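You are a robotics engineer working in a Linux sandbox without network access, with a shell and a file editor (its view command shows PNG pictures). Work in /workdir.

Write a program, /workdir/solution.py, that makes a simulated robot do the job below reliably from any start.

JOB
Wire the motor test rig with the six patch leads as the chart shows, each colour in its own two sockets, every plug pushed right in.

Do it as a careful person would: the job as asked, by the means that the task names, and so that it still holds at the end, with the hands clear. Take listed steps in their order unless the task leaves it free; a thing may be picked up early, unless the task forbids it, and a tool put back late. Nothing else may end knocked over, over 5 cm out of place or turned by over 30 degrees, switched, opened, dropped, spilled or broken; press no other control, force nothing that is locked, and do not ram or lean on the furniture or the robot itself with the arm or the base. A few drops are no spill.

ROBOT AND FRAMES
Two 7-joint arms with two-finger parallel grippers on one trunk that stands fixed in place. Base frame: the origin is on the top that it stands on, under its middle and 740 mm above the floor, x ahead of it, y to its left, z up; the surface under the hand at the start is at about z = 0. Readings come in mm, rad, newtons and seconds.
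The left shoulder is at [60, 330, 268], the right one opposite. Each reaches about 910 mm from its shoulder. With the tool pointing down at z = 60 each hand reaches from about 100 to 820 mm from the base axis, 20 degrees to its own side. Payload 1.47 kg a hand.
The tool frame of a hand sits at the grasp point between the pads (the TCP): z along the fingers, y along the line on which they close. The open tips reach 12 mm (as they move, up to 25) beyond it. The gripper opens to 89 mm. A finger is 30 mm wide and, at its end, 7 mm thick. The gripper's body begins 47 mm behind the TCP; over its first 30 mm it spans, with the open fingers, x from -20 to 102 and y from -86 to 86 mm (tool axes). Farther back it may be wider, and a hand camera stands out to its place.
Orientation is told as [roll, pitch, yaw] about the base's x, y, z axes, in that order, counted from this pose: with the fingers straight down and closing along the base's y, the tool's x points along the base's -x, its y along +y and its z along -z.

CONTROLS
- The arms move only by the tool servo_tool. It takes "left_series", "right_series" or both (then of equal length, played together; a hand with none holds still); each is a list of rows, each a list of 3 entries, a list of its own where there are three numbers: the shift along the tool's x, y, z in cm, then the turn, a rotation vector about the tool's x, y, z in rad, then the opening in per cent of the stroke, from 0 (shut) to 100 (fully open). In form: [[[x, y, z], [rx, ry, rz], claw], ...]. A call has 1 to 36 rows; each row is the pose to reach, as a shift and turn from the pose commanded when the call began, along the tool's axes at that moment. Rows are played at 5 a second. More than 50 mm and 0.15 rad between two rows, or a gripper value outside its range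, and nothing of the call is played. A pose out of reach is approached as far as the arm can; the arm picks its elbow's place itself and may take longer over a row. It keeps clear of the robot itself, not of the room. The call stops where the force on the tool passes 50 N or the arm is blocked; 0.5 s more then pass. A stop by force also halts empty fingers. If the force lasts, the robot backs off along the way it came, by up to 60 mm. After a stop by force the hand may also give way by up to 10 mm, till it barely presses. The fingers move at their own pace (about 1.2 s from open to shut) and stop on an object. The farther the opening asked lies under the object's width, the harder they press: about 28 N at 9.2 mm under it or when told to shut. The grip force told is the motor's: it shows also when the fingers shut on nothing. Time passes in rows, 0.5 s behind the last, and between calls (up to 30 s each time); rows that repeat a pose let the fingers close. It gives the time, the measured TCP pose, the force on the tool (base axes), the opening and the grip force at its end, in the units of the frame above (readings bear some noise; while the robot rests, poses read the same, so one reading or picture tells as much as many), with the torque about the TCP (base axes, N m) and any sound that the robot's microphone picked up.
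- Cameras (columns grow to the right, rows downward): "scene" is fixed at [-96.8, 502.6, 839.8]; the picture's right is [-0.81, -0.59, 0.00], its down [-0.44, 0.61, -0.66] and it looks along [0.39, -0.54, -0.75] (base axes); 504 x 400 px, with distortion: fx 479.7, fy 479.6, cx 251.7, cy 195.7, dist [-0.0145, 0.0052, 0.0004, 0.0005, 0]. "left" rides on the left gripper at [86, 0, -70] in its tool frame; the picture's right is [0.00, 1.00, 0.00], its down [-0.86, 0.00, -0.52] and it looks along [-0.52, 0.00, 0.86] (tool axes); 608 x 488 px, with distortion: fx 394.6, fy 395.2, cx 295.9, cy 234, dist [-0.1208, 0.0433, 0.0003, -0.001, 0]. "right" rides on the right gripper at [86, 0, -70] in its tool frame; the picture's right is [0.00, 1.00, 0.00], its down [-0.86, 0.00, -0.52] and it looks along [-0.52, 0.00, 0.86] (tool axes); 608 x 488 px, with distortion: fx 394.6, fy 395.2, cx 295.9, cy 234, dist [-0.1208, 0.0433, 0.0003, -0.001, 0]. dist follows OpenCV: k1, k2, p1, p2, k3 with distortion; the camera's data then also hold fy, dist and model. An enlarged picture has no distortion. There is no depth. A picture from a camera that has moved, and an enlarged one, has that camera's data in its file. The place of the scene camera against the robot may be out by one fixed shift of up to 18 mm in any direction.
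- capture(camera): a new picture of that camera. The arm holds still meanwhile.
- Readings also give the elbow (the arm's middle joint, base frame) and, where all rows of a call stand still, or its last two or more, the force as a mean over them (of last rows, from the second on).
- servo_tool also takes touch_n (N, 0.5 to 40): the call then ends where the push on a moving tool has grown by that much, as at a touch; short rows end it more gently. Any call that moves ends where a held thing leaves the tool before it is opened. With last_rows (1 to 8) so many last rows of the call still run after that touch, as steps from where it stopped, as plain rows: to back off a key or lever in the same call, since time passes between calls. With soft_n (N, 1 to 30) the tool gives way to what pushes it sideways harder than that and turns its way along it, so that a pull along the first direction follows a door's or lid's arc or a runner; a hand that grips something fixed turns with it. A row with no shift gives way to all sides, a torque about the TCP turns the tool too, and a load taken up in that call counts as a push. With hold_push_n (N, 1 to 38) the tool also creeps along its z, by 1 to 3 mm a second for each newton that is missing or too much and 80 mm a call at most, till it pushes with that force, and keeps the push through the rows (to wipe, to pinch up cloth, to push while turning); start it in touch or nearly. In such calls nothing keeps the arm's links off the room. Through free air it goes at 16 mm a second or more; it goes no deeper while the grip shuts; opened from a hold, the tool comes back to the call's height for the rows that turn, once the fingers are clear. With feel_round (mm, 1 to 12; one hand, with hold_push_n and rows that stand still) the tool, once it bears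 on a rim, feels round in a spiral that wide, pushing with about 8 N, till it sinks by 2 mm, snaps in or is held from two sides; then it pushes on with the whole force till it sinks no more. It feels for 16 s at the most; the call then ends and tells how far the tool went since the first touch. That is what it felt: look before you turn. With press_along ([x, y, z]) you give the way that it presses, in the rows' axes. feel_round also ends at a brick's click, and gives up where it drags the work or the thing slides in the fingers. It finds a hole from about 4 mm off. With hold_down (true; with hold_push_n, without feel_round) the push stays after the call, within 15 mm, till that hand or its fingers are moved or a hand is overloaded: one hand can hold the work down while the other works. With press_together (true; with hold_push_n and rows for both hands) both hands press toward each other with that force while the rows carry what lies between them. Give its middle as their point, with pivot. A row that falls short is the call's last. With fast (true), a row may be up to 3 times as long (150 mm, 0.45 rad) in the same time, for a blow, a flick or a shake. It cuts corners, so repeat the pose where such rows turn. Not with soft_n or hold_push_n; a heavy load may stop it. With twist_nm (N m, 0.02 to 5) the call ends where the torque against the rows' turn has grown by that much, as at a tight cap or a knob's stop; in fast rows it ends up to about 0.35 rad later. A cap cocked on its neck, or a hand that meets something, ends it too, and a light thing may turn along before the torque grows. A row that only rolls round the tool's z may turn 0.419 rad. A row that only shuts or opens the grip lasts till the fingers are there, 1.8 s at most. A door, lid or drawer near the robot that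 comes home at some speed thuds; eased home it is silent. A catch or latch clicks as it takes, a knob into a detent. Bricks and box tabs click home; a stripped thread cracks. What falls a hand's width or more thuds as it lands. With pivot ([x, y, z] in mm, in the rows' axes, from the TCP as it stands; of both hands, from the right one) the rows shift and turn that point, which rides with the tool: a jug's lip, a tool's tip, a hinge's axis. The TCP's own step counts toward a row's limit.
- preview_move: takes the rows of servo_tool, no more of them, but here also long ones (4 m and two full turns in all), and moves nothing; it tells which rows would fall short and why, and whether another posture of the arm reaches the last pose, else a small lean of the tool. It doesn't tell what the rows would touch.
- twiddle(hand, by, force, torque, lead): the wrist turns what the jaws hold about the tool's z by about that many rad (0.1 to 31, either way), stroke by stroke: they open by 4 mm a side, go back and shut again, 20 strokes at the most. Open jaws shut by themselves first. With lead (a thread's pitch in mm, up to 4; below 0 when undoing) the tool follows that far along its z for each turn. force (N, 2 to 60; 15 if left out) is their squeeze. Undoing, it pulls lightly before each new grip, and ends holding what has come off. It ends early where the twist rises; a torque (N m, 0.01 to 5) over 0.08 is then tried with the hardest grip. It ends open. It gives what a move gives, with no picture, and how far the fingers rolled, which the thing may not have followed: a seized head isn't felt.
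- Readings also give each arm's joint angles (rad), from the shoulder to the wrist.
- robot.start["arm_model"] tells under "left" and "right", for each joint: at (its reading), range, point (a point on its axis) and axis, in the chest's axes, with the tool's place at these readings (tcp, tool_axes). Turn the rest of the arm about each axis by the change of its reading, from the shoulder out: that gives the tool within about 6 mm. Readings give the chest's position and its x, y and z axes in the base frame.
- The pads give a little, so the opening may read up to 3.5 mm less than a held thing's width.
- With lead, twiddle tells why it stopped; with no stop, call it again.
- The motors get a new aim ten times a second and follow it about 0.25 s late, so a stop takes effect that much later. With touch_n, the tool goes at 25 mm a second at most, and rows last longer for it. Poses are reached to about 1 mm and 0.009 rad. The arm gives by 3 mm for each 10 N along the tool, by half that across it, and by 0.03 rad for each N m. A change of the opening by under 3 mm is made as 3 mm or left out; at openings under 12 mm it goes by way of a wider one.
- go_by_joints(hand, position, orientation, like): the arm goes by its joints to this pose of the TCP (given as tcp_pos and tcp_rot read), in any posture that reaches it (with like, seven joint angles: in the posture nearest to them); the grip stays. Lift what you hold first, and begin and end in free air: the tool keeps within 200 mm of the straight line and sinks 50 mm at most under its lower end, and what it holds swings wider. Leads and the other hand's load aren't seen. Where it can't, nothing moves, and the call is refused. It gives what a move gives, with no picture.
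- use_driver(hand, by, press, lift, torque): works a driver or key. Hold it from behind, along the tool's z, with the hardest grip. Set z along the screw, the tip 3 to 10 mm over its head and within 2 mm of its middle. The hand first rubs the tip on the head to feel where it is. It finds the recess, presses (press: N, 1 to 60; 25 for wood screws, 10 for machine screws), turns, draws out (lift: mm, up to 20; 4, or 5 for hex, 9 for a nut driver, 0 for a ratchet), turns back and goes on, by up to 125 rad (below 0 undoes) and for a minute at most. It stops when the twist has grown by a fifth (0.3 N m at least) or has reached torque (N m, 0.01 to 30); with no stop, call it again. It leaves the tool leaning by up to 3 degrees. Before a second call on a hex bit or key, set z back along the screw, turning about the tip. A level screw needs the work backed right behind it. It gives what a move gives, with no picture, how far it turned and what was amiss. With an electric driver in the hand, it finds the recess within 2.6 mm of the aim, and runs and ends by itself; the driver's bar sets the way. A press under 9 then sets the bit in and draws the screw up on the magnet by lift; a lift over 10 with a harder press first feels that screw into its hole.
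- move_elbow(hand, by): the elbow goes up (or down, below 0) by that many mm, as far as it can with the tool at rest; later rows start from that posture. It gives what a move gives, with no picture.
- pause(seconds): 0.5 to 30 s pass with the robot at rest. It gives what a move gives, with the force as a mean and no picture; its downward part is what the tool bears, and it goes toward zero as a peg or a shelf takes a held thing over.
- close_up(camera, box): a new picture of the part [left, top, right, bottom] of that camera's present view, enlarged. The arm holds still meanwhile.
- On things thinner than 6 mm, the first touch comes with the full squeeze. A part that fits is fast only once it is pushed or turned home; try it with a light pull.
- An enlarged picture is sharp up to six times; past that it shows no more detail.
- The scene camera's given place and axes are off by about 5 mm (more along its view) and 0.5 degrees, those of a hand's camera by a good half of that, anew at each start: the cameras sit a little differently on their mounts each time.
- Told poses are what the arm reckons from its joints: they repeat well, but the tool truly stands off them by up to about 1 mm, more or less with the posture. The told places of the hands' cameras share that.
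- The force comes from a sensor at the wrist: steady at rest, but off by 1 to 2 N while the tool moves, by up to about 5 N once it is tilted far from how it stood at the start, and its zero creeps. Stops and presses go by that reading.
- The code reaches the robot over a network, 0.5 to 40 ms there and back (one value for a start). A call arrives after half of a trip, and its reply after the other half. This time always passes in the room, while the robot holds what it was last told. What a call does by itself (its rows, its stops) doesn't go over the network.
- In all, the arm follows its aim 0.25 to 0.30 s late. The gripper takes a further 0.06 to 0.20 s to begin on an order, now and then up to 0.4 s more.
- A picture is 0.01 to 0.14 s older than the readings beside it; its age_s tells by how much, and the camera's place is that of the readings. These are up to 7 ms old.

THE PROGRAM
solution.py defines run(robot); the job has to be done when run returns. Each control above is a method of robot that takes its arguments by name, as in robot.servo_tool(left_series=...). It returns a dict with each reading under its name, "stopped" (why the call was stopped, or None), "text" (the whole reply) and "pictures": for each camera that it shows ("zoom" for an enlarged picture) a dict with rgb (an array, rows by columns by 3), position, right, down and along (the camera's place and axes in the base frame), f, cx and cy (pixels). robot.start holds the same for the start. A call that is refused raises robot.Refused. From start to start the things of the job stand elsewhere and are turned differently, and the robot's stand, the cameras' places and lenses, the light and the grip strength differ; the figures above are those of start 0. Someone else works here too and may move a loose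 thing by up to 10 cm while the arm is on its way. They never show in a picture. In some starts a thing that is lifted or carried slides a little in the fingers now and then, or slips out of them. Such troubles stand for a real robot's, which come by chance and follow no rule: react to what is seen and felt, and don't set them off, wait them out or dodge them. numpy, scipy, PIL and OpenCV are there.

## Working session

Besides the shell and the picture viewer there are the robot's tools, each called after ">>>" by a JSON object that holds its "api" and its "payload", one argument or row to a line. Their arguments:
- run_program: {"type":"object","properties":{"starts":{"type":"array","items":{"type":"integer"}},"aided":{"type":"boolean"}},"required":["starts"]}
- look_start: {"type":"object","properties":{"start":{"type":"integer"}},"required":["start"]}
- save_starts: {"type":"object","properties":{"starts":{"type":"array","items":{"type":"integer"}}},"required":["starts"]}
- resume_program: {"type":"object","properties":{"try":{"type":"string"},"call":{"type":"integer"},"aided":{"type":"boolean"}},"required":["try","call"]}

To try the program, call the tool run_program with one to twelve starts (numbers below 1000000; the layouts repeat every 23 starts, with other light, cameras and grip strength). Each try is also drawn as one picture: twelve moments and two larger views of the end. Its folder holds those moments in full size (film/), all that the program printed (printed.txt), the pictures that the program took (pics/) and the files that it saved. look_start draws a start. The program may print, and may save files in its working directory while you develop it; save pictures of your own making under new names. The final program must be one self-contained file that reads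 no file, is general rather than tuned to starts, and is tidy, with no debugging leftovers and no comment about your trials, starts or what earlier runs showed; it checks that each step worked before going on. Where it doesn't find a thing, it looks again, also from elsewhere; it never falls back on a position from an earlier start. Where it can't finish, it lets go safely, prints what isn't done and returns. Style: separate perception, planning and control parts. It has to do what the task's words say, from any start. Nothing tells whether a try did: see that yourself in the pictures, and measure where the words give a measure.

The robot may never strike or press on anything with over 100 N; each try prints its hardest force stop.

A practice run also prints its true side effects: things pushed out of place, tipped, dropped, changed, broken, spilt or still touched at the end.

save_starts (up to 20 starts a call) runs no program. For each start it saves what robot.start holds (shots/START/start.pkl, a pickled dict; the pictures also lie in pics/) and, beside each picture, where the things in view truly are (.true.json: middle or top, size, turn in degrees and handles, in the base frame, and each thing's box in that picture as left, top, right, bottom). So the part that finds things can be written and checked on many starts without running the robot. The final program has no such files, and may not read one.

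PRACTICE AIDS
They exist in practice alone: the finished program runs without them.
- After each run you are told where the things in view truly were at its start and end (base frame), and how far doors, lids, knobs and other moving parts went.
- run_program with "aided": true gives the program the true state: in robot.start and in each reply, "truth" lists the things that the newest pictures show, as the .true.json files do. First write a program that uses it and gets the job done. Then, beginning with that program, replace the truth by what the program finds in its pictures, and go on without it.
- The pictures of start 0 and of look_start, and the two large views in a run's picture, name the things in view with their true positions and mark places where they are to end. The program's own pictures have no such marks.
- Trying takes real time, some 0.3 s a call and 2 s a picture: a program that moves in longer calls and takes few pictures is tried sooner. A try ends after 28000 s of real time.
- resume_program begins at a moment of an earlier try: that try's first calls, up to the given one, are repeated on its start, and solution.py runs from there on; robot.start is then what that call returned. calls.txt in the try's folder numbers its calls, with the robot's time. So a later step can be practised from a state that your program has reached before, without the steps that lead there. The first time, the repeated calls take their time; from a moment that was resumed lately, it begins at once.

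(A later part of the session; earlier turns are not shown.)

```bash
cd /workdir; cat src/k_control.py src/l_cell.py src/m_lookout.py
```

```text
# ======================================================================
# Control: the robot's tools, with the latest readings
# ======================================================================

STROKE = 89.0


class Setback(Exception):
    """A step didn't work; the job decides what to try next."""


class Arms:
    def __init__(self, robot):
        self.robot = robot
        self.kinematics = {hand: Kinematics(robot.start, hand) for hand in HANDS}
        self.calibrations = {hand: Calibration(self.kinematics[hand]) for hand in HANDS}
        self.told_poses, self.poses, self.joints, self.openings, self.forces = {}, {}, {}, {}, {}
        self._read(robot.start)
        self.claws = {hand: float(np.clip(100 * self.openings[hand] / STROKE, 0, 100)) for hand in HANDS}

    def _read(self, reply):
        for hand in HANDS:
            if hand + "_tcp_pos" in reply:
                self.told_poses[hand] = np.r_[reply[hand + "_tcp_pos"], reply[hand + "_tcp_rot"]]
                self.joints[hand] = np.array(reply[hand + "_joint angles"], float)
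                self.poses[hand] = self.calibrations[hand].pose(self.told_poses[hand], self.joints[hand])
                self.openings[hand] = reply[hand + "_opening"]
                self.forces[hand] = np.array(reply[hand + "_ft_force"], float)
        return reply

    def follow(self, hand, route, opening=None, **options):
        """Plays a route of closely spaced poses, and returns the last call's reply."""
        if opening is not None:
            self.claws[hand] = float(np.clip(100 * opening / STROKE, 0, 100))
        for first in range(0, len(route), 22):
            now, part = self.poses[hand], np.asarray(route[first:first + 22])
            frame = frames_of(now)
            shifts, turns = (part[:, :3] - now[:3]) @ frame / 10, turn_between(frame, frames_of(part))
            rows = [[shift.tolist(), spin.tolist(), self.claws[hand]] for shift, spin in zip(shifts, turns)]
            try:
                reply = self._read(self.robot.servo_tool(**{hand + "_series": rows}, **options))
            except self.robot.Refused as refusal:
                raise Setback(f"the {hand} arm refused a move: {refusal}") from refusal
            if reply["stopped"]:
                break
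        return reply

    def move(self, hand, goal, step=35.0, **options):
        """A straight move, in rows of `step` mm at most."""
        return self.follow(hand, straight_route(self.poses[hand], goal, step), **options)

    def reach(self, hand, route, tolerance=4.0, **options):
        """Plays a route through free air, and checks that the hand got to its end."""
        reply = self.follow(hand, route, **options)
        miss = np.linalg.norm(self.poses[hand][:3] - route[-1][:3])
        slant = np.linalg.norm(turn_between(frames_of(self.poses[hand]), frames_of(route[-1])))
        if miss > tolerance or slant > 0.05:
            raise Setback(f"the {hand} hand fell {miss:.0f} mm and {slant:.2f} rad short: {reply['stopped']}")

    def reach_through(self, hand, poses, step=30.0):
        """Goes through free air by way of the poses."""
        starts = [self.poses[hand], *poses]
        self.reach(hand, np.vstack([straight_route(a, b, step) for a, b in itertools.pairwise(starts)]))

    def set_opening(self, hand, opening):
        return self.follow(hand, [self.poses[hand]], opening)

    def swing(self, hand, joints):
        """A straight move of the joints; a long or refused one is cut short. Returns its aim, or None."""
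        start = self.joints[hand]
        longest = min(1.0, 1.7 / (np.abs(joints - start).max() + 1e-9))
        for share in (longest, longest / 2, longest / 4):
            aim = start + share * (joints - start)
            tcp, tool, _, _ = self.kinematics[hand].forward(aim[None])
            pose = pose_of(tcp[0], tool[0])
            try:
                reply = self._read(self.robot.go_by_joints(hand=hand, position=pose[:3].tolist(),
                                                           orientation=pose[3:].tolist(), like=aim.tolist()))
            except self.robot.Refused:
                continue
            if reply["stopped"]:
                raise Setback(f"the {hand} arm was stopped: {reply['stopped']}")
            return aim
        return None

    def picture(self, camera, box=None):
        if box is None:
            return self.robot.capture(camera=camera)["pictures"][camera]
        return self.robot.close_up(camera=camera, box=[int(round(edge)) for edge in box])["pictures"]["zoom"]

    def view(self, hand):
        return self.calibrations[hand].view(self.picture(hand), self.joints[hand])

    def camera(self, hand):
        """The hand's camera as it stands now, without a new picture."""
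        pose = self.told_poses[hand]
        right, down, along = (frames_of(pose) @ CAMERA_AXES).T
        place = dict(position=carried(pose, CAMERA_PLACE[None])[0], right=right, down=down, along=along)
        return self.calibrations[hand].view({**self.robot.start["pictures"][hand], **place}, self.joints[hand])

    def enlarged(self, hand, points, border):
        """An enlarged view of the points, with a border in mm round them."""
        points, camera = np.atleast_2d(points), self.camera(hand)
        uv = camera.project(points)
        pad = border * camera.px_per_mm(points.mean(0))
        low, high = uv.min(0) - pad, uv.max(0) + pad
        half = np.clip(((high - low) / camera.size).max(), 1 / 6, 1.0) * camera.size / 2
        centre = np.clip((low + high) / 2, half, camera.size - half)
        return self.calibrations[hand].view(self.picture(hand, np.r_[centre - half, centre + half]), self.joints[hand])


# ======================================================================
# Control: getting about the workstation and looking at things
# ======================================================================

class Cell:
    """The two arms in their room."""

    def __init__(self, robot):
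        self.arms = Arms(robot)
        self.rng = np.random.default_rng(0)
        self.parked = set()
        rig, lead = locate_rig([View(picture) for picture in robot.start["pictures"].values()])
        if lead < 1.2:
            rig, lead = locate_rig([View(self.arms.picture(camera)) for camera in ("scene",) + HANDS])
        if lead < 1.1:
            raise Setback("the rig is not to be seen")
        self.room = Room(rig, self.arms.kinematics, self.arms.joints)

    @property
    def rig(self):
        return self.room.rig

    def go(self, hand, goal):
        """Brings an arm through free air to a posture, or to one near it of the same pose. Tells whether it could."""
        path = []
        for _ in range(12):
            if np.abs(self.arms.joints[hand] - goal).max() < 0.01:
                return True
            path = path or free_path(self.room, hand, goal, self.rng)
            if not path:
                return False
            self.parked.discard(hand)
            aim = self.arms.swing(hand, path[0])
            if aim is None:
                return False
            off = np.abs(self.arms.joints[hand] - aim).max()
            if np.allclose(aim, goal):
                return off < 0.3
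            path = [] if off > 0.06 else path[int(np.allclose(aim, path[0])):]
        return False

    def go_to_best(self, hand, joints, costs):
        for k in np.argsort(costs)[:4]:
            if np.isfinite(costs[k]) and self.go(hand, joints[k]):
                return
        raise Setback(f"the {hand} arm has no way to get there")

    def park(self, hand):
        if hand not in self.parked:
            self.go_to_best(hand, *parking_choices(self.room, hand))
            self.parked.add(hand)

    def room_for(self, hand):
        """The room as it will be once the other arm is parked."""
        other = other_hand(hand)
        if other in self.parked:
            return self.room
        joints, costs = parking_choices(self.room.with_posture(hand, parking_choices(self.room, hand)[0][-1]), other)
        return self.room.with_posture(other, joints[costs.argmin()])

    def hands_for(self, point):
        """Both hands, the handier for a place first."""
        return sorted(HANDS, key=lambda hand: np.linalg.norm((point - self.arms.kinematics[hand].shoulder)[:2])
                      + 150 * (hand in self.parked))

    def aim_camera(self, points, distance, **wishes):
        """Brings the camera of either hand to look at some points, and returns that hand."""
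        choices = []
        for hand in self.hands_for(np.atleast_2d(points).mean(0)):
            joints, costs = look_choices(self.room_for(hand), hand, points, distance, **wishes)
            choices.append((costs.min(initial=np.inf) + 2.0 * len(choices), hand, joints, costs))
            if choices[0][0] < 5.0:
                break
        for _, hand, joints, costs in sorted(choices, key=lambda choice: choice[0]):
            try:
                self.park(other_hand(hand))
                self.go_to_best(hand, joints, costs)
                return hand
            except Setback:
                continue
        raise Setback("neither camera can be brought there")

    def sight_sockets_from_round_about(self, hand):
        """Looks at the sockets in widely different postures: (hand, joints, picture, sightings) for each look."""
        self.park(other_hand(hand))
        sockets = self.rig.to_base(SOCKET_POINTS)
        sockets = sockets[np.argsort(np.abs(sockets[:, 1] - self.arms.kinematics[hand].shoulder[1]))]
        groups, looks = (sockets[:6], sockets[3:9], sockets[6:]), []
        for number in range(15):
            toward = unit(0.45 * level(2.4 * number) - UP)
            joints, costs = look_choices(self.room, hand, groups[number % 3], 260.0, toward)
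            for _, earlier, _, _ in looks:
                costs += 5.0 * np.exp(-((joints - earlier) ** 2).sum(1) / 3.0)
            if len(looks) == 7 or costs.min(initial=np.inf) > 9.0:
                continue
            try:
                self.go_to_best(hand, joints, costs)
            except Setback:
                continue
            picture = self.arms.picture(hand)
            seen = sight_sockets(View(picture), self.rig)
            if len(seen) >= 5:
                looks.append((hand, self.arms.joints[hand], picture, seen))
        if len(looks) < 3:
            raise Setback(f"the {hand} camera doesn't find the sockets")
        return looks

    def calibrate(self):
        """Measures the rig's place and what the arms and their cameras are off by."""
        looks = [look for hand in HANDS for look in self.sight_sockets_from_round_about(hand)]
        rig, self.arms.calibrations, misfit = calibrate(looks, self.rig, self.arms.kinematics)
        debug("calib", rig.place, round(misfit, 2), [len(s[3]) for s in looks])
        if misfit > 2.0:
            raise Setback("the sockets seen don't fit the rig")
        self.room = Room(rig, self.arms.kinematics, self.arms.joints)

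    def read_wiring(self):
        """Finds the chart, and reads from it the two sockets of each colour."""
        guess, views = Chart(self.rig.to_base([180.0, 0.0, 0.0]), self.rig.place[2]), []
        points = guess.drawn(grid([-150, 0, 140], [-230, 0, 230]))
        for _ in range(4):
            views.append(self.arms.view(self.aim_camera(points, 480.0, toward=-guess.facing, unlike=views)))
            chart, share = locate_chart(views[-1], self.rig)
            wiring = read_chart(views[-1], chart) if share > 0.8 else None
            if wiring:
                self.room.chart = chart
                return wiring
        raise Setback("the chart can't be read")

# ======================================================================
# Control: looking for the plugs, and measuring them
# ======================================================================

class Lookout:
    """Knows where the loose plugs were last seen, and which lead lay across which."""

    def __init__(self, cell):
        self.cell = cell
        spots = cell.rig.to_base(lifted(grid(np.arange(-320, 390, 40), np.arange(-500, 500, 40)), 0))
        spots = lifted(spots, cell.rig.height(spots))
        self.spots = spots[[cell.room.is_open_ground(spot + 400 * UP, spot + 5 * UP) for spot in spots]]
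        racks = cell.rig.to_base(lifted(grid(np.linspace(-120, 120, 5), [-304, 304]), RACK_Z))
        self.hints = {colour: racks for colour in COLOURS}
        self.plugs = {colour: [] for colour in COLOURS}
        self.crossings = set()

    def urgency(self, seated):
        """For each spot, how far it is from where a plug that is still missing should be; inf if none can be there."""
        distances = np.full(len(self.spots), np.inf)
        for colour, partners in seated.items():
            known = partners + [plug for plug in self.plugs[colour] if plug.score > SURE_SCORE]
            if len(known) < 2:
                here = cKDTree(self.hints[colour][:, :2]).query(self.spots[:, :2])[0]
                if known:
                    here[np.linalg.norm((self.spots - known[0].origin)[:, :2], axis=1) > LEAD_LENGTH + 10] = np.inf
                distances = np.minimum(distances, here)
        return distances

    def note(self, view, seated):
        """Adds what a view shows to what is known."""
        for colour, plug in find_plugs(view, self.cell.room, list(seated)):
            gaps = [np.linalg.norm((plug.middle - partner.middle)[:2]) for partner in seated[colour]]
            if plug.score > (0.48 if colour in ("black", "white") else 0.35) and all(13 < gap < 235 for gap in gaps):
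                plugs = sorted(self.plugs[colour] + [plug], key=lambda p: -p.score)
                self.plugs[colour] = [p for i, p in enumerate(plugs)
                                      if all(np.linalg.norm((p.middle - q.middle)[:2]) > 13 for q in plugs[:i])][:3]
        scale = view.px_per_mm(cast(view, view.size / 2, self.cell.rig)[0])
        self.crossings |= crossings(view, scale, list(seated))

    def search(self, seated):
        """Looks for the loose plugs of some colours; `seated` lists for each of them its plug that is home, if any."""
        arms, unseen = self.cell.arms, np.ones(len(self.spots), bool)
        self.plugs.update({colour: [] for colour in seated})
        self.crossings = {pair for pair in self.crossings if not set(pair) <= set(seated)}
        while np.isfinite(urgency := np.where(unseen, self.urgency(seated), np.inf)).any():
            first = urgency.argmin()
            group = (np.linalg.norm(self.spots - self.spots[first], axis=1) < 300) & (urgency < urgency[first] + 95)
            unseen[first] = False
            try:
                hand = self.cell.aim_camera(self.spots[group], 380.0)
            except Setback:
                continue
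            pose, eye = arms.poses[hand][None], arms.camera(hand).position
            shown = in_picture(pose, self.spots)[0] & ~self.cell.room.robot_hides(hand, arms.joints[hand][None], eye[None], self.spots)[0]
            unseen[first] = shown[first]
            unseen &= shown | (np.linalg.norm(self.spots - self.spots[first], axis=1) > 45)
            while np.isfinite(urgency := np.where(unseen & shown, self.urgency(seated), np.inf)).any():
                first = urgency.argmin()
                near = (np.linalg.norm(self.spots - self.spots[first], axis=1) < 110) & (urgency < urgency[first] + 95)
                view = arms.enlarged(hand, self.spots[near].mean(0), 112.0)
                self.note(view, seated)
                unseen &= ~(shown & view.contains(view.project(self.spots), 50))
                unseen[first] = False
        for colour, partners in seated.items():
            plugs = self.plugs[colour]
            self.plugs[colour] = [p for p in plugs if np.linalg.norm(p.origin - plugs[0].origin) < 235][:2 - len(partners)]
            if plugs:
                self.hints[colour] = np.array([plug.middle for plug in self.plugs[colour]])
        debug("search", {c: [(self.cell.rig.to_local(p.origin).round().tolist(), round(p.score, 2)) for p in self.plugs[c]] for c in seated}, self.crossings)

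    def close_views(self, place, count):
        """Enlarged views of a place: one from above, the others from different sides."""
        views = []
        for _ in range(count):
            try:
                views.append(self.cell.arms.enlarged(self.cell.aim_camera(place, 210.0, unlike=views), place, 48.0))
            except Setback:
                if len(views) < 2:
                    raise
        return views

    def measure(self, colour, rough):
        """The exact pose of a plug that was seen, and the leads round it."""
        views = self.close_views(rough.middle, 3)
        salient, possible = zip(*(lead_maps(view, view.px_per_mm(rough.middle)) for view in views))
        middle = triangulate(views, [maps[colour] for maps in salient], rough.middle)
        middles = np.vstack([middle, middle + 3 * np.eye(3), middle - 3 * np.eye(3), rough.middle])
        plug = fit_plug(views, [maps[colour] for maps in possible], middles, 10)
        debug("measure", colour, plug=plug, views=views, rig=self.cell.rig)
        return settled(plug, self.cell.rig), Clutter(views, self.cell.rig, plug.middle, colour, plug)

    def others(self, plug):
        """The loose plugs but for one."""
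        return [p for plugs in self.plugs.values() for p in plugs
                if p.score > SURE_SCORE and np.linalg.norm((p.middle - plug.middle)[:2]) > 8]

    def loose_leads(self, but):
        """Points where the loose leads, but for one colour's, lie."""
        return [np.linspace(plugs[0].middle, plugs[-1].middle, 10) for colour, plugs in self.plugs.items()
                if plugs and colour != but]
```

```bash
cd /workdir; cat src/n_handwork.py src/o_job.py dev/main.py dev/rec.py
```

```text
# ======================================================================
# Control: taking, setting in and pressing home
# ======================================================================

PRESS_POINT = np.array([-14.3, 0.0, 23.5])
SEATED_TOP = BODY_FOOT - BODY_TOP


class Handwork:
    def __init__(self, cell):
        self.cell, self.arms = cell, cell.arms

    def lower(self, hand, goal, touch, step=1.5):
        """Goes slowly toward a pose until it is there or touches; returns how far above it the hand stopped."""
        reply = self.arms.move(hand, goal, step, touch_n=touch)
        debug("lower", round(self.arms.poses[hand][2] - goal[2], 1), reply["stopped"], self.arms.forces[hand])
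        return self.arms.poses[hand][2] - goal[2]

    def come_above(self, carry):
        hand = carry.hand
        self.cell.park(other_hand(hand))
        if abs(self.arms.openings[hand] - OPENING) > 1.5:
            self.arms.set_opening(hand, OPENING)
        if not self.cell.go(hand, carry.entry):
            raise Setback(f"the {hand} arm has no way to the plug")
        self.arms.reach_through(hand, [raised(carry.route[0], 40.0)])

    def drift(self, hand, colour, plug):
        """Looks from above the grasp whether the plug is still there, and returns how far off it seems."""
        if not in_picture(self.arms.poses[hand][None], plug.middle[None]).all():
            return np.zeros(3)
        view = self.arms.enlarged(hand, plug.middle, 30.0)
        fitter = PlugFitter([view], [lead_maps(view, view.px_per_mm(plug.middle))[1][colour]], plug.middle)
        seen = fitter.refine(plug.origin, plug.frame, near_pose(plug, 1.5, 0.01))
        debug("drift", seen.middle - plug.middle, plug=seen, views=[view], rig=self.cell.rig)
        if fitter.colour_share(seen.origin[None], seen.frame[None])[0] < 0.3:
            raise Setback(f"the {colour} plug is no longer where it was")
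        return (seen.middle - plug.middle) * (seen.score > 0.5)

    def take(self, hand, pose, widths):
        """Comes down to a pose, shuts the fingers, and checks that what they hold is of the right width."""
        if self.lower(hand, raised(pose, 5.0), 8.0, 5.0) > 3 or self.lower(hand, raised(pose, -0.6), 3.5, 1.0) > 4.0:
            raise Setback("something is in the fingers' way")
        self.arms.set_opening(hand, 0.0)
        debug("shut", self.arms.openings[hand], self.arms.forces[hand])
        if not widths[0] < self.arms.openings[hand] < widths[1]:
            raise Setback(f"the fingers shut to {self.arms.openings[hand]:.1f} mm")

    def carry(self, hand, poses, width):
        self.arms.reach_through(hand, poses, 25.0)
        if self.arms.openings[hand] < width:
            raise Setback("the lead slipped out of the fingers")

    def let_go(self, hand, rise=ENTRY_RISE):
        self.arms.set_opening(hand, OPENING + 2)
        self.arms.reach_through(hand, [raised(self.arms.poses[hand], height) for height in (10.0, rise)])

    def inspect(self, hand, colour, held, socket):
        """From just short of the socket: how the plug sits in the fingers, where the socket is, and whether it is free."""
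        angles = self.arms.poses[hand][3:]
        pose = pose_with(held.tip, socket + 24 * level(angles[2]) + 16 * UP, angles)
        self.arms.reach_through(hand, [pose])
        pose = self.arms.poses[hand]
        view = self.arms.enlarged(hand, [held.carried_to(pose).middle, socket], 20.0)
        seen, (place, plainness) = fit_held_plug(view, colour, pose, held), sight_socket(view, socket)
        debug("inspect", seen.tip - held.tip, place - socket, round(plainness, 2), plug=seen.carried_to(pose), views=[view], rig=self.cell.rig)
        return seen if seen.score > 0.3 else held, place if plainness > 0.2 else socket, plainness > 0.2

    def set_in(self, hand, held, socket):
        """Lowers the pin into the socket as far as the fingers allow, and returns the plug as it stands there."""
        angles = upright_angles(held.pin, self.arms.poses[hand][5])
        if angles[1] > np.radians(70):
            raise Setback("the plug has turned too far in the fingers")
        goal = pose_with(held.origin, socket + (BODY_FOOT + 1.5) * UP, angles)
        goal = raised(goal, max(PANEL_Z + 0.3 - carried(goal, HAND_POINTS)[:, 2].min(), 0))

        def depth():
            return PANEL_Z - held.carried_to(self.arms.poses[hand]).tip[2]

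        mouth = pose_with(held.tip, socket + 3 * UP, angles)
        self.arms.reach_through(hand, [raised(mouth, 9.0), mouth])
        self.lower(hand, goal, 9.0)
        debug("depth", round(depth(), 1))
        if depth() < 4.0:
            self.arms.reach_through(hand, [raised(mouth, -2.0)])
            reply = self.arms.follow(hand, [self.arms.poses[hand]] * 3, hold_push_n=9.0, feel_round=4.0,
                                     press_along=(-UP @ frames_of(mouth)).tolist())
            debug("feel", round(depth(), 1), reply["text"][:300])
        if depth() < 6.0 or self.arms.openings[hand] < 9:
            raise Setback("the pin didn't go into the socket")
        return held.carried_to(self.arms.poses[hand])

    def press(self, hand, socket):
        """Pushes on the top of the plug in a socket with the shut fingers, and tells whether it is home."""
        angles = self.arms.poses[hand][3:]
        point = PRESS_POINT if angles[1] > 0.15 else np.array([0.0, 0.0, finger_reach(0)])
        top = pose_with(point, socket + SEATED_TOP * UP, angles)
        self.arms.set_opening(hand, 0.0)
        self.arms.reach_through(hand, [raised(top, 14.0)])
        for force in (22.0, 32.0):
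            reply = self.arms.move(hand, raised(top, -14.0), 2.0, touch_n=force)
            proud = self.arms.poses[hand][2] - top[2]
            snapped = "snap" in reply["text"]
            debug("press", round(proud, 1), snapped, reply["stopped"], self.arms.forces[hand])
            self.arms.reach_through(hand, [raised(top, 14.0)])
            home = -2.5 < proud < (2.5 if snapped else 1.3)
            if home or proud < -2.5:
                break
        self.arms.reach_through(hand, [raised(top, ENTRY_RISE)])
        return home

    def withdraw(self, hand):
        """Sets down whatever the hand holds, and lifts it clear."""
        pose = self.arms.poses[hand]
        height = self.cell.room.furniture_distance(carried(pose, HAND_POINTS)).min()
        if self.arms.claws[hand] == 0 and self.arms.openings[hand] > 1.0:
            self.arms.move(hand, raised(pose, -max(height - 12, 0)), 5.0, touch_n=5.0)
            height = min(height, 12)
        self.arms.set_opening(hand, OPENING)
        if height < ENTRY_RISE - 20:
            self.arms.move(hand, raised(self.arms.poses[hand], ENTRY_RISE - height), 20.0)

# ======================================================================
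# The job
# ======================================================================

GOOD_COST, WORST_COST = 4.5, 9.0
PREFERRED_ORDER = ("red", "blue", "green", "yellow", "black", "white")


class Job:
    def __init__(self, robot):
        self.cell = Cell(robot)
        self.arms, self.work = self.cell.arms, Handwork(self.cell)
        self.wiring, self.lookout = {}, None
        self.seated = {}
        self.tries = dict.fromkeys(COLOURS, 0)
        self.failed_grasps = []

    def prepare(self):
        self.cell.calibrate()
        self.wiring = self.cell.read_wiring()
        self.lookout = Lookout(self.cell)

    def socket(self, name):
        return self.cell.rig.sockets[name]

    def seated_of(self, colour):
        return [self.seated[name] for name in self.wiring[colour] if name in self.seated]

    def obstacles(self, colour):
        """Points where a plug of this colour should not be laid down."""
        courses = [cable_course(*self.seated_of(c)) for c in COLOURS if len(self.seated_of(c)) == 2]
        sockets = [self.socket(name)[None] for name in [*self.seated, *self.wiring[colour]]]
        return np.vstack(courses + sockets + self.lookout.loose_leads(colour))

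    def best_carry(self, place, plan):
        """The cheapest of the carries that `plan` makes for each hand; the second hand is asked only if need be."""
        best = None
        for penalty, hand in zip((0.0, 0.5), self.cell.hands_for(place)):
            if best is None or best.cost > GOOD_COST:
                for carry in filter(None, plan(hand, self.cell.room_for(hand))):
                    carry.cost += penalty
                    best = carry if best is None or carry.cost < best.cost else best
        return best

    def with_failures(self, poses, costs):
        """The costs of grasps, raised for those like one that has failed."""
        for failed in self.failed_grasps:
            costs = costs + 3.0 * ((np.linalg.norm(poses[:, :3] - failed[:3], axis=1) < 8)
                                   & (np.linalg.norm(frames_of(poses) - frames_of(failed), axis=(1, 2)) < 0.4))
        return costs

    def plan_insertion(self, colour, plug, clutter, far_end):
        """The best carry of a plug into a free socket of its colour, or None."""
        room, others = self.cell.room, list(self.seated.values())
        rolled, roll = rolled_down(plug)
        poses, costs = plug_grasps(room, rolled, clutter, others + self.lookout.others(plug))
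        debug("grasps", costs[:3], round(np.degrees(roll)))
        if len(poses) == 0:
            return None
        costs = self.with_failures(poses, costs) + 1.5 * roll ** 2
        empty = [self.socket(name) for name in SOCKETS if name not in self.seated and name not in self.wiring[colour]]
        errands = []
        for name, other in itertools.permutations(self.wiring[colour]):
            if name not in self.seated:
                socket, partner = self.socket(name), self.seated.get(other)
                headings = boot_costs(socket, self.socket(other), partner, empty)
                if partner:
                    landing, line = None, second_plug_line(rolled, partner, socket)
                else:
                    spots = ground_spots(room.rig, socket, 90, 150, 10)
                    spot_cost = spot_costs(room, spots, self.obstacles(colour), colour)
                    landing = spots[spot_cost.argmin()]
                    headings += 0.5 * spot_cost.min() + 0.5 * np.maximum(np.abs(wrap(YAWS - heading(landing - socket))) - 1.6, 0)
                    line = first_plug_line(rolled, far_end, landing, socket)
                errands.append((name, landing, line, socket_ends(room, rolled, poses, socket, headings - 0.5, others)))

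        def plan(hand, room):
            for name, landing, line, ends in errands:
                carry = plan_carry(room, hand, poses, costs, line, *ends)
                if carry:
                    carry.plug, carry.held, carry.socket, carry.landing = plug, rolled.seen_from(carry.route[0]), name, landing
                yield carry

        return self.best_carry(plug.origin, plan)

    def insert(self, colour, carry):
        hand, work = carry.hand, self.work
        debug("insert", colour, carry.socket, hand, round(carry.cost, 1), carry.route[0], carry.route[-1][3:], None if carry.landing is None else self.cell.rig.to_local(carry.landing))
        self.failed_grasps.append(carry.route[0])
        work.come_above(carry)
        grasp = shifted(carry.route[0], work.drift(hand, colour, carry.plug))
        work.take(hand, grasp, (10.0, 13.6))
        if carry.landing is not None:
            self.lookout.plugs[colour], self.lookout.hints[colour] = [], carry.landing[None]
        work.carry(hand, carry.route[1:carry.line.corners[-2]], 9.0)
        held, socket, free = work.inspect(hand, colour, carry.held, self.socket(carry.socket))
        standing = work.set_in(hand, held, socket)
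        work.let_go(hand, 36.0)
        if not work.press(hand, lifted(standing.tip, PANEL_Z)):
            raise Setback(f"the {colour} plug is not home in {carry.socket}")
        self.seated[carry.socket] = seated_plug(self.socket(carry.socket), heading(standing.boot))
        self.lookout.plugs[colour] = []
        debug("SEATED", colour, carry.socket)

    def plan_relay(self, colour, plug, clutter, far_end):
        """The best carry by the cable to a place where the plug will be easier to take, or None."""
        room, obstacles, partner = self.cell.room, self.obstacles(colour), (self.seated_of(colour) or [None])[0]
        pinches = cable_pinches(room, clutter, colour, plug, list(self.seated.values()) + self.lookout.others(plug))
        pinches = sorted(((place, way, poses, self.with_failures(poses, costs)) for place, way, poses, costs in pinches),
                         key=lambda pinch: pinch[3].min())
        spots = ground_spots(room.rig, partner.origin, 90, 160, 10) if partner else ground_spots(room.rig, plug.origin, 0, 420, 20)
        spot_cost = spot_costs(room, spots, obstacles, colour) + self.cell.rng.uniform(0, 0.6, len(spots))
        spot = spots[(spot_cost + np.linalg.norm(spots - plug.origin, axis=1) / 500).argmin()]
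        if partner:
            boot_cost = 0.7 * wrap(YAWS - heading(partner.origin - spot)) ** 2
        else:
            far = spot + 150 * level(YAWS)
            boot_cost = 0.4 * np.minimum(spot_costs(room, lifted(far, room.rig.height(far)), obstacles, colour), 30)
        pin_cost = pin_heading_costs(self.cell.room_for(hand := self.cell.hands_for(spot)[0]), [hand], spot)
        lays = sorted((boot_cost[k] + pin_cost[(k + side) % 24], YAWS[k], YAWS[(k + side) % 24]) for k in range(24) for side in (-6, 6))
        for (place, way, poses, costs), (_, boot, pin) in itertools.product(pinches[:4], lays[:9:4]):
            line = relay_line(place, far_end, partner, spot, level(boot), level(pin))
            ends = np.zeros((len(poses), 3, 3))
            ends[..., 2] = poses[:, 5:] + boot - heading(way) + np.array([0, -0.4, 0.4])
            end_costs = np.tile([0, 0.5, 0.5], (len(poses), 1)) + np.array([furniture_costs(room, pose_with(
                np.array([0, 0, FINGER_END]), line.points[-1], angles)) for angles in ends])
            carry = self.best_carry(place, lambda hand, room: [plan_carry(room, hand, poses, costs, line, ends, end_costs)])
            if carry:
                carry.landing = spot
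                return carry
        return None

    def relay(self, colour, carry):
        hand, work = carry.hand, self.work
        debug("relay", colour, hand, round(carry.cost, 1), carry.route[0], self.cell.rig.to_local(carry.landing))
        self.failed_grasps.append(carry.route[0])
        work.come_above(carry)
        work.take(hand, carry.route[0], (0.9, 7.5))
        self.lookout.hints[colour] = carry.landing[None]
        above = carry.line.corners[-2]
        work.carry(hand, carry.route[1:above + 1], 0.9)
        work.lower(hand, carry.route[-1], 5.0, 5.0)
        work.let_go(hand)

    def next_colour(self):
        """A lead that is half done, else one that lies uppermost; None when all are done."""
        begun = [c for c in COLOURS if len(self.seated_of(c)) == 1]
        fresh = [c for c in COLOURS if not self.seated_of(c)]
        urgent = [c for c in begun if self.tries[c] < 4 or not fresh]
        if urgent:
            colour = min(urgent, key=self.tries.get)
            self.lookout.search({colour: self.seated_of(colour)})
            return colour
        if not fresh:
            return None
        self.lookout.search({c: [] for c in fresh})
        return min(fresh, key=lambda c: 4 * sum(lower == c and upper in fresh for upper, lower in self.lookout.crossings)
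                   + 3 * (2 - sum(p.score > SURE_SCORE for p in self.lookout.plugs[c]))
                   + 1.5 * self.tries[c] + 0.5 * PREFERRED_ORDER.index(c))

    def advance(self, colour):
        """Seats one plug of a colour, or else lays the lead out better."""
        self.tries[colour] += 1
        seen, measured, best = self.lookout.plugs[colour], [], None
        if not seen:
            raise Setback(f"no loose {colour} plug is to be seen")
        for rough in sorted(seen, key=lambda p: plug_grasps(self.cell.room, rolled_down(p)[0], None, [])[1].min(initial=5.0)):
            far_end = next((p for p in seen if p is not rough), None)
            plug, clutter = self.lookout.measure(colour, rough)
            measured.append((plug, clutter, far_end))
            carry = self.plan_insertion(colour, *measured[-1]) if plug.score > SURE_SCORE - 0.05 else None
            if carry and (best is None or carry.cost < best.cost):
                best = carry
            if best and best.cost < GOOD_COST:
                break
        if best is None or best.cost > WORST_COST:
            relays = [carry for carry in (self.plan_relay(colour, *m) for m in measured if m[0].score > 0.3) if carry]
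            if relays:
                return self.relay(colour, min(relays, key=lambda carry: carry.cost))
        if best is None:
            raise Setback(f"no way to take the {colour} lead")
        self.insert(colour, best)
        self.tries[colour] = 0

    def wire(self):
        for _ in range(60):
            try:
                colour = self.next_colour()
                if colour is None or self.tries[colour] >= 10:
                    return
                self.advance(colour)
            except Setback as setback:
                print("Setback:", setback)
                for hand in set(HANDS) - self.cell.parked:
                    self.work.withdraw(hand)
import traceback
_R=[None]; _n=[0]
def debug(*a, plug=None, views=(), rig=None):
    r=_R[0]; extra=''
    if plug is not None:
        _n[0]+=1; ims=[]
        for v in views:
            im=v.rgb[...,::-1].copy(); _,uv,n,l,parts=PlugFitter.outline(None,v,plug.origin[None],plug.frame[None],1.0)
            for p,w in zip(uv[0],l[0]):
                if w>0: cv2.circle(im,(int(round(p[0])),int(round(p[1]))),2,(0,255,0),-1)
            ims.append(cv2.resize(im,(400,320),interpolation=cv2.INTER_AREA))
        cv2.imwrite(f'd{_n[0]:03d}_{a[0]}.jpg',np.hstack(ims))
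        extra=f"d{_n[0]:03d} at {rig.to_local(plug.origin).round(1)} tilt {np.degrees(plug.tilt):.0f} boot {np.degrees(np.arcsin(plug.boot[2])):.0f} score {plug.score:.2f}"
    print(f"[{len(r.log)-1} {r.clock():.0f}s]",*[np.round(x,2) if isinstance(x,np.ndarray) else x for x in a],extra,flush=True)
Recorder.clock=lambda s: next(e[2]['clock'] for e in s.log[::-1] if not isinstance(e[2],str) and 'clock' in e[2])
def run(robot):
    r=_R[0]=Recorder(robot); job=None
    try:
        job=Job(r); job.prepare()
        pickle.dump((job.cell.rig.place,{h:c.errors for h,c in job.arms.calibrations.items()}),open('cal2.pkl','wb'))
        adv=job.advance
        def limited(c):
            if r.clock()>LIMIT: raise KeyboardInterrupt
            adv(c)
        job.advance=limited; job.wire()
        for h in HANDS: job.cell.park(h)
    except BaseException: print(traceback.format_exc()[-600:])
    print('END',len(job.seated) if job else None,round(r.clock())); r.save()

import pickle, time
np.set_printoptions(precision=3, suppress=True, linewidth=200)
class Recorder:
    """Logs every call without the pixels."""
    def __init__(s, robot):
        s.robot, s.start, s.Refused, s.log = robot, robot.start, robot.Refused, []
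        s.note('start', {}, robot.start)
    def note(s, name, kw, o):
        e = {k: v for k, v in o.items() if k not in ('pictures',)}
        e['pictures'] = {c: {k: v for k, v in p.items() if k != 'rgb'} for c, p in o.get('pictures', {}).items()}
        s.log.append((name, kw, e)); s.last = o
    def save(s): pickle.dump(s.log, open('log.pkl', 'wb'))
    def __getattr__(s, name):
        def call(**kw):
            try: o = getattr(s.robot, name)(**kw)
            except s.Refused as r:
                print('REFUSED', name, r); s.log.append((name, kw, str(r))); raise
            s.note(name, kw, o)
            if name == 'go_by_joints':
                d = np.abs(np.array(o[kw['hand'] + '_joint angles']) - kw['like']).max()
                if d > 0.2: print('swing off by', round(d, 2), np.array(kw['like']), np.array(o[kw['hand'] + '_joint angles']))
            return o
        return call
```

```bash
cd /workdir; cut -c1-330 runs/025_start0/printed.txt; ls runs/025_start0 runs/025_start0/film
```

```text
swing off by 0.27 [ 1.382  0.001 -0.369  2.063  0.096  1.082  2.002] [ 1.11  -0.002 -0.098  2.066  0.096  1.077  2.002]
[47 81s] calib [329.3  -15.24  -0.  ] 0.24 [10, 10, 5, 7, 11, 8, 10, 9, 10, 12, 12, 9, 6, 12] 
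[74 168s] search {'red': [([-155.0, 313.0, 6.0], np.float64(0.82)), ([48.0, 326.0, 25.0], np.float64(0.73))], 'black': [([-20.0, 265.0, 25.0], np.float64(0.76)), ([137.0, 224.0, 8.0], np.float64(0.68))], 'white': [([106.0, 304.0, 23.0], np.float64(0.8)), ([114.0, 94.0, 15.0], np.float64(0.49))], 'yellow': [([-105.0, -306.0, 23.0
[81 181s] measure red d001 at [ 47.6 325.2  28. ] tilt 76 boot -0 score 0.78
[81 181s] grasps [1.08 1.39 1.59] 0 
[81 181s] insert red IN left 3.2 [383.43 299.97  52.91   0.29  -0.51   1.39] [-0.    0.79  0.79] [-69.88 -38.16  42.  ] 
[86 194s] drift [-0.52 -0.07 -0.05] d002 at [ 47.1 325.1  27.8] tilt 76 boot -0 score 0.77
[87 196s] lower 0.4 None [-1.3  0.8  1.3] 
[88 198s] lower -0.6 None [-1.1  0.7  1.8] 
[89 200s] shut 12.0 [-1.4  0.9  1.5] 
[94 215s] inspect [-0.59  0.17 -2.39] [-0.53  0.13  0.  ] 0.82 d003 at [66.8 68.9 84.5] tilt 4 boot -1 score 0.57
[96 219s] lower 1.9 None [ 1.3 -0.9  6.3] 
[96 219s] depth 8.5 
[101 226s] press 1.2 True stopped in row 12 (left hand): the force on the tool changed by as much as was asked; the commanded pose now lies on the row's line, as far along as the tool got [-0.4  1.2  3.6] 
[103 228s] SEATED red IN 
[105 230s] search {'red': [([-137.0, 40.0, 6.0], np.float64(0.82))]} {('white', 'yellow'), ('black', 'green'), ('black', 'blue'), ('green', 'blue'), ('blue', 'white'), ('red', 'white'), ('black', 'white'), ('white', 'black'), ('black', 'red'), ('yellow', 'white'), ('blue', 'yellow'), ('white', 'green')} 
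[111 236s] measure red d004 at [-134.8   38.7   16.1] tilt 95 boot 45 score 0.75
[111 236s] grasps [] 45 
[111 236s] relay red left 2.5 [198.19  35.37  52.98   0.     0.    -0.06] [-69.96  21.84  42.  ] 
[116 249s] lower 0.0 None [0.  0.1 0.3] 
[117 251s] lower -0.1 None [0.1 0.  0.4] 
[118 252s] shut 2.3 [0.1 0.  0.4] 
[121 260s] lower 9.4 stopped in row 8 (left hand): the force on the tool changed by as much as was asked; the commanded pose now lies on the row's line, as far along as the tool got [ 1.7  1.4 -0.3] 
[126 265s] search {'red': [([95.0, 100.0, 15.0], np.float64(0.61))]} {('white', 'yellow'), ('black', 'green'), ('black', 'blue'), ('yellow', 'white'), ('blue', 'white'), ('red', 'white'), ('black', 'white'), ('white', 'black'), ('black', 'red'), ('green', 'blue'), ('blue', 'yellow'), ('white', 'green')} 
[132 277s] measure red d005 at [108.9  90.6  26.6] tilt 126 boot 46 score 0.51
[132 277s] grasps [] 0 
[132 277s] relay red left 4.3 [412.2   90.63  70.35   0.     0.35   2.36] [-69.97  31.84  42.  ] 
[137 289s] lower -0.1 None [0.6 0.  0. ] 
[138 290s] lower 4.8 stopped in row 4 (left hand): the force on the tool changed by as much as was asked; the commanded pose now lies on the row's line, as far along as the tool got [0.6 0.2 0.4] 
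Setback: something is in the fingers' way
[144 294s] search {'red': [([-105.0, 218.0, 7.0], np.float64(0.67))]} {('white', 'yellow'), ('black', 'green'), ('black', 'blue'), ('green', 'blue'), ('blue', 'white'), ('red', 'white'), ('black', 'white'), ('white', 'black'), ('black', 'red'), ('yellow', 'white'), ('blue', 'yellow'), ('white', 'green')} 
[151 310s] measure red d006 at [-107.   234.4   41. ] tilt 81 boot 72 score 0.16
Setback: no way to take the red lead
[156 317s] search {'red': [([-150.0, 92.0, 6.0], np.float64(0.56))]} {('white', 'yellow'), ('black', 'green'), ('black', 'blue'), ('yellow', 'white'), ('blue', 'white'), ('red', 'white'), ('black', 'white'), ('white', 'black'), ('black', 'red'), ('green', 'blue'), ('blue', 'yellow'), ('white', 'green')} 
[164 329s] measure red d007 at [-170.   107.1    6.7] tilt 96 boot -83 score 0.09
Setback: no way to take the red lead
[190 422s] search {'black': [([-20.0, 265.0, 26.0], np.float64(0.78)), ([132.0, 225.0, 4.0], np.float64(0.62))], 'white': [([-104.0, 304.0, 23.0], np.float64(0.82)), ([105.0, 306.0, 23.0], np.float64(0.82))], 'yellow': [([106.0, -303.0, 29.0], np.float64(0.72)), ([-105.0, -304.0, 23.0], np.float64(0.67))], 'blue': [([15.0, -281.
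Traceback (most recent call last):
  File "solution.py", line 2275, in run
    job.advance=limited; job.wire()
                         ~~~~~~~~^^
  File "solution.py", line 2222, in wire
    self.advance(colour)
    ~~~~~~~~~~~~^^^^^^^^
  File "solution.py", line 2273, in limited
    if r.clock()>LIMIT: raise KeyboardInterrupt
                        ^^^^^^^^^^^^^^^^^^^^^^^
KeyboardInterrupt

END 1 422
runs/025_start0:
cal2.pkl
calls.txt
d001_measure.jpg
d002_drift.jpg
d003_inspect.jpg
d004_measure.jpg
d005_measure.jpg
d006_measure.jpg
d007_measure.jpg
film
film.png
log.pkl
pics
printed.txt
solution.py

runs/025_start0/film:
00_0s.png
01_27s.png
02_43s.png
03_67s.png
04_92s.png
05_116s.png
06_149s.png
07_180s.png
08_228s.png
09_289s.png
10_343s.png
11_422s.png
```

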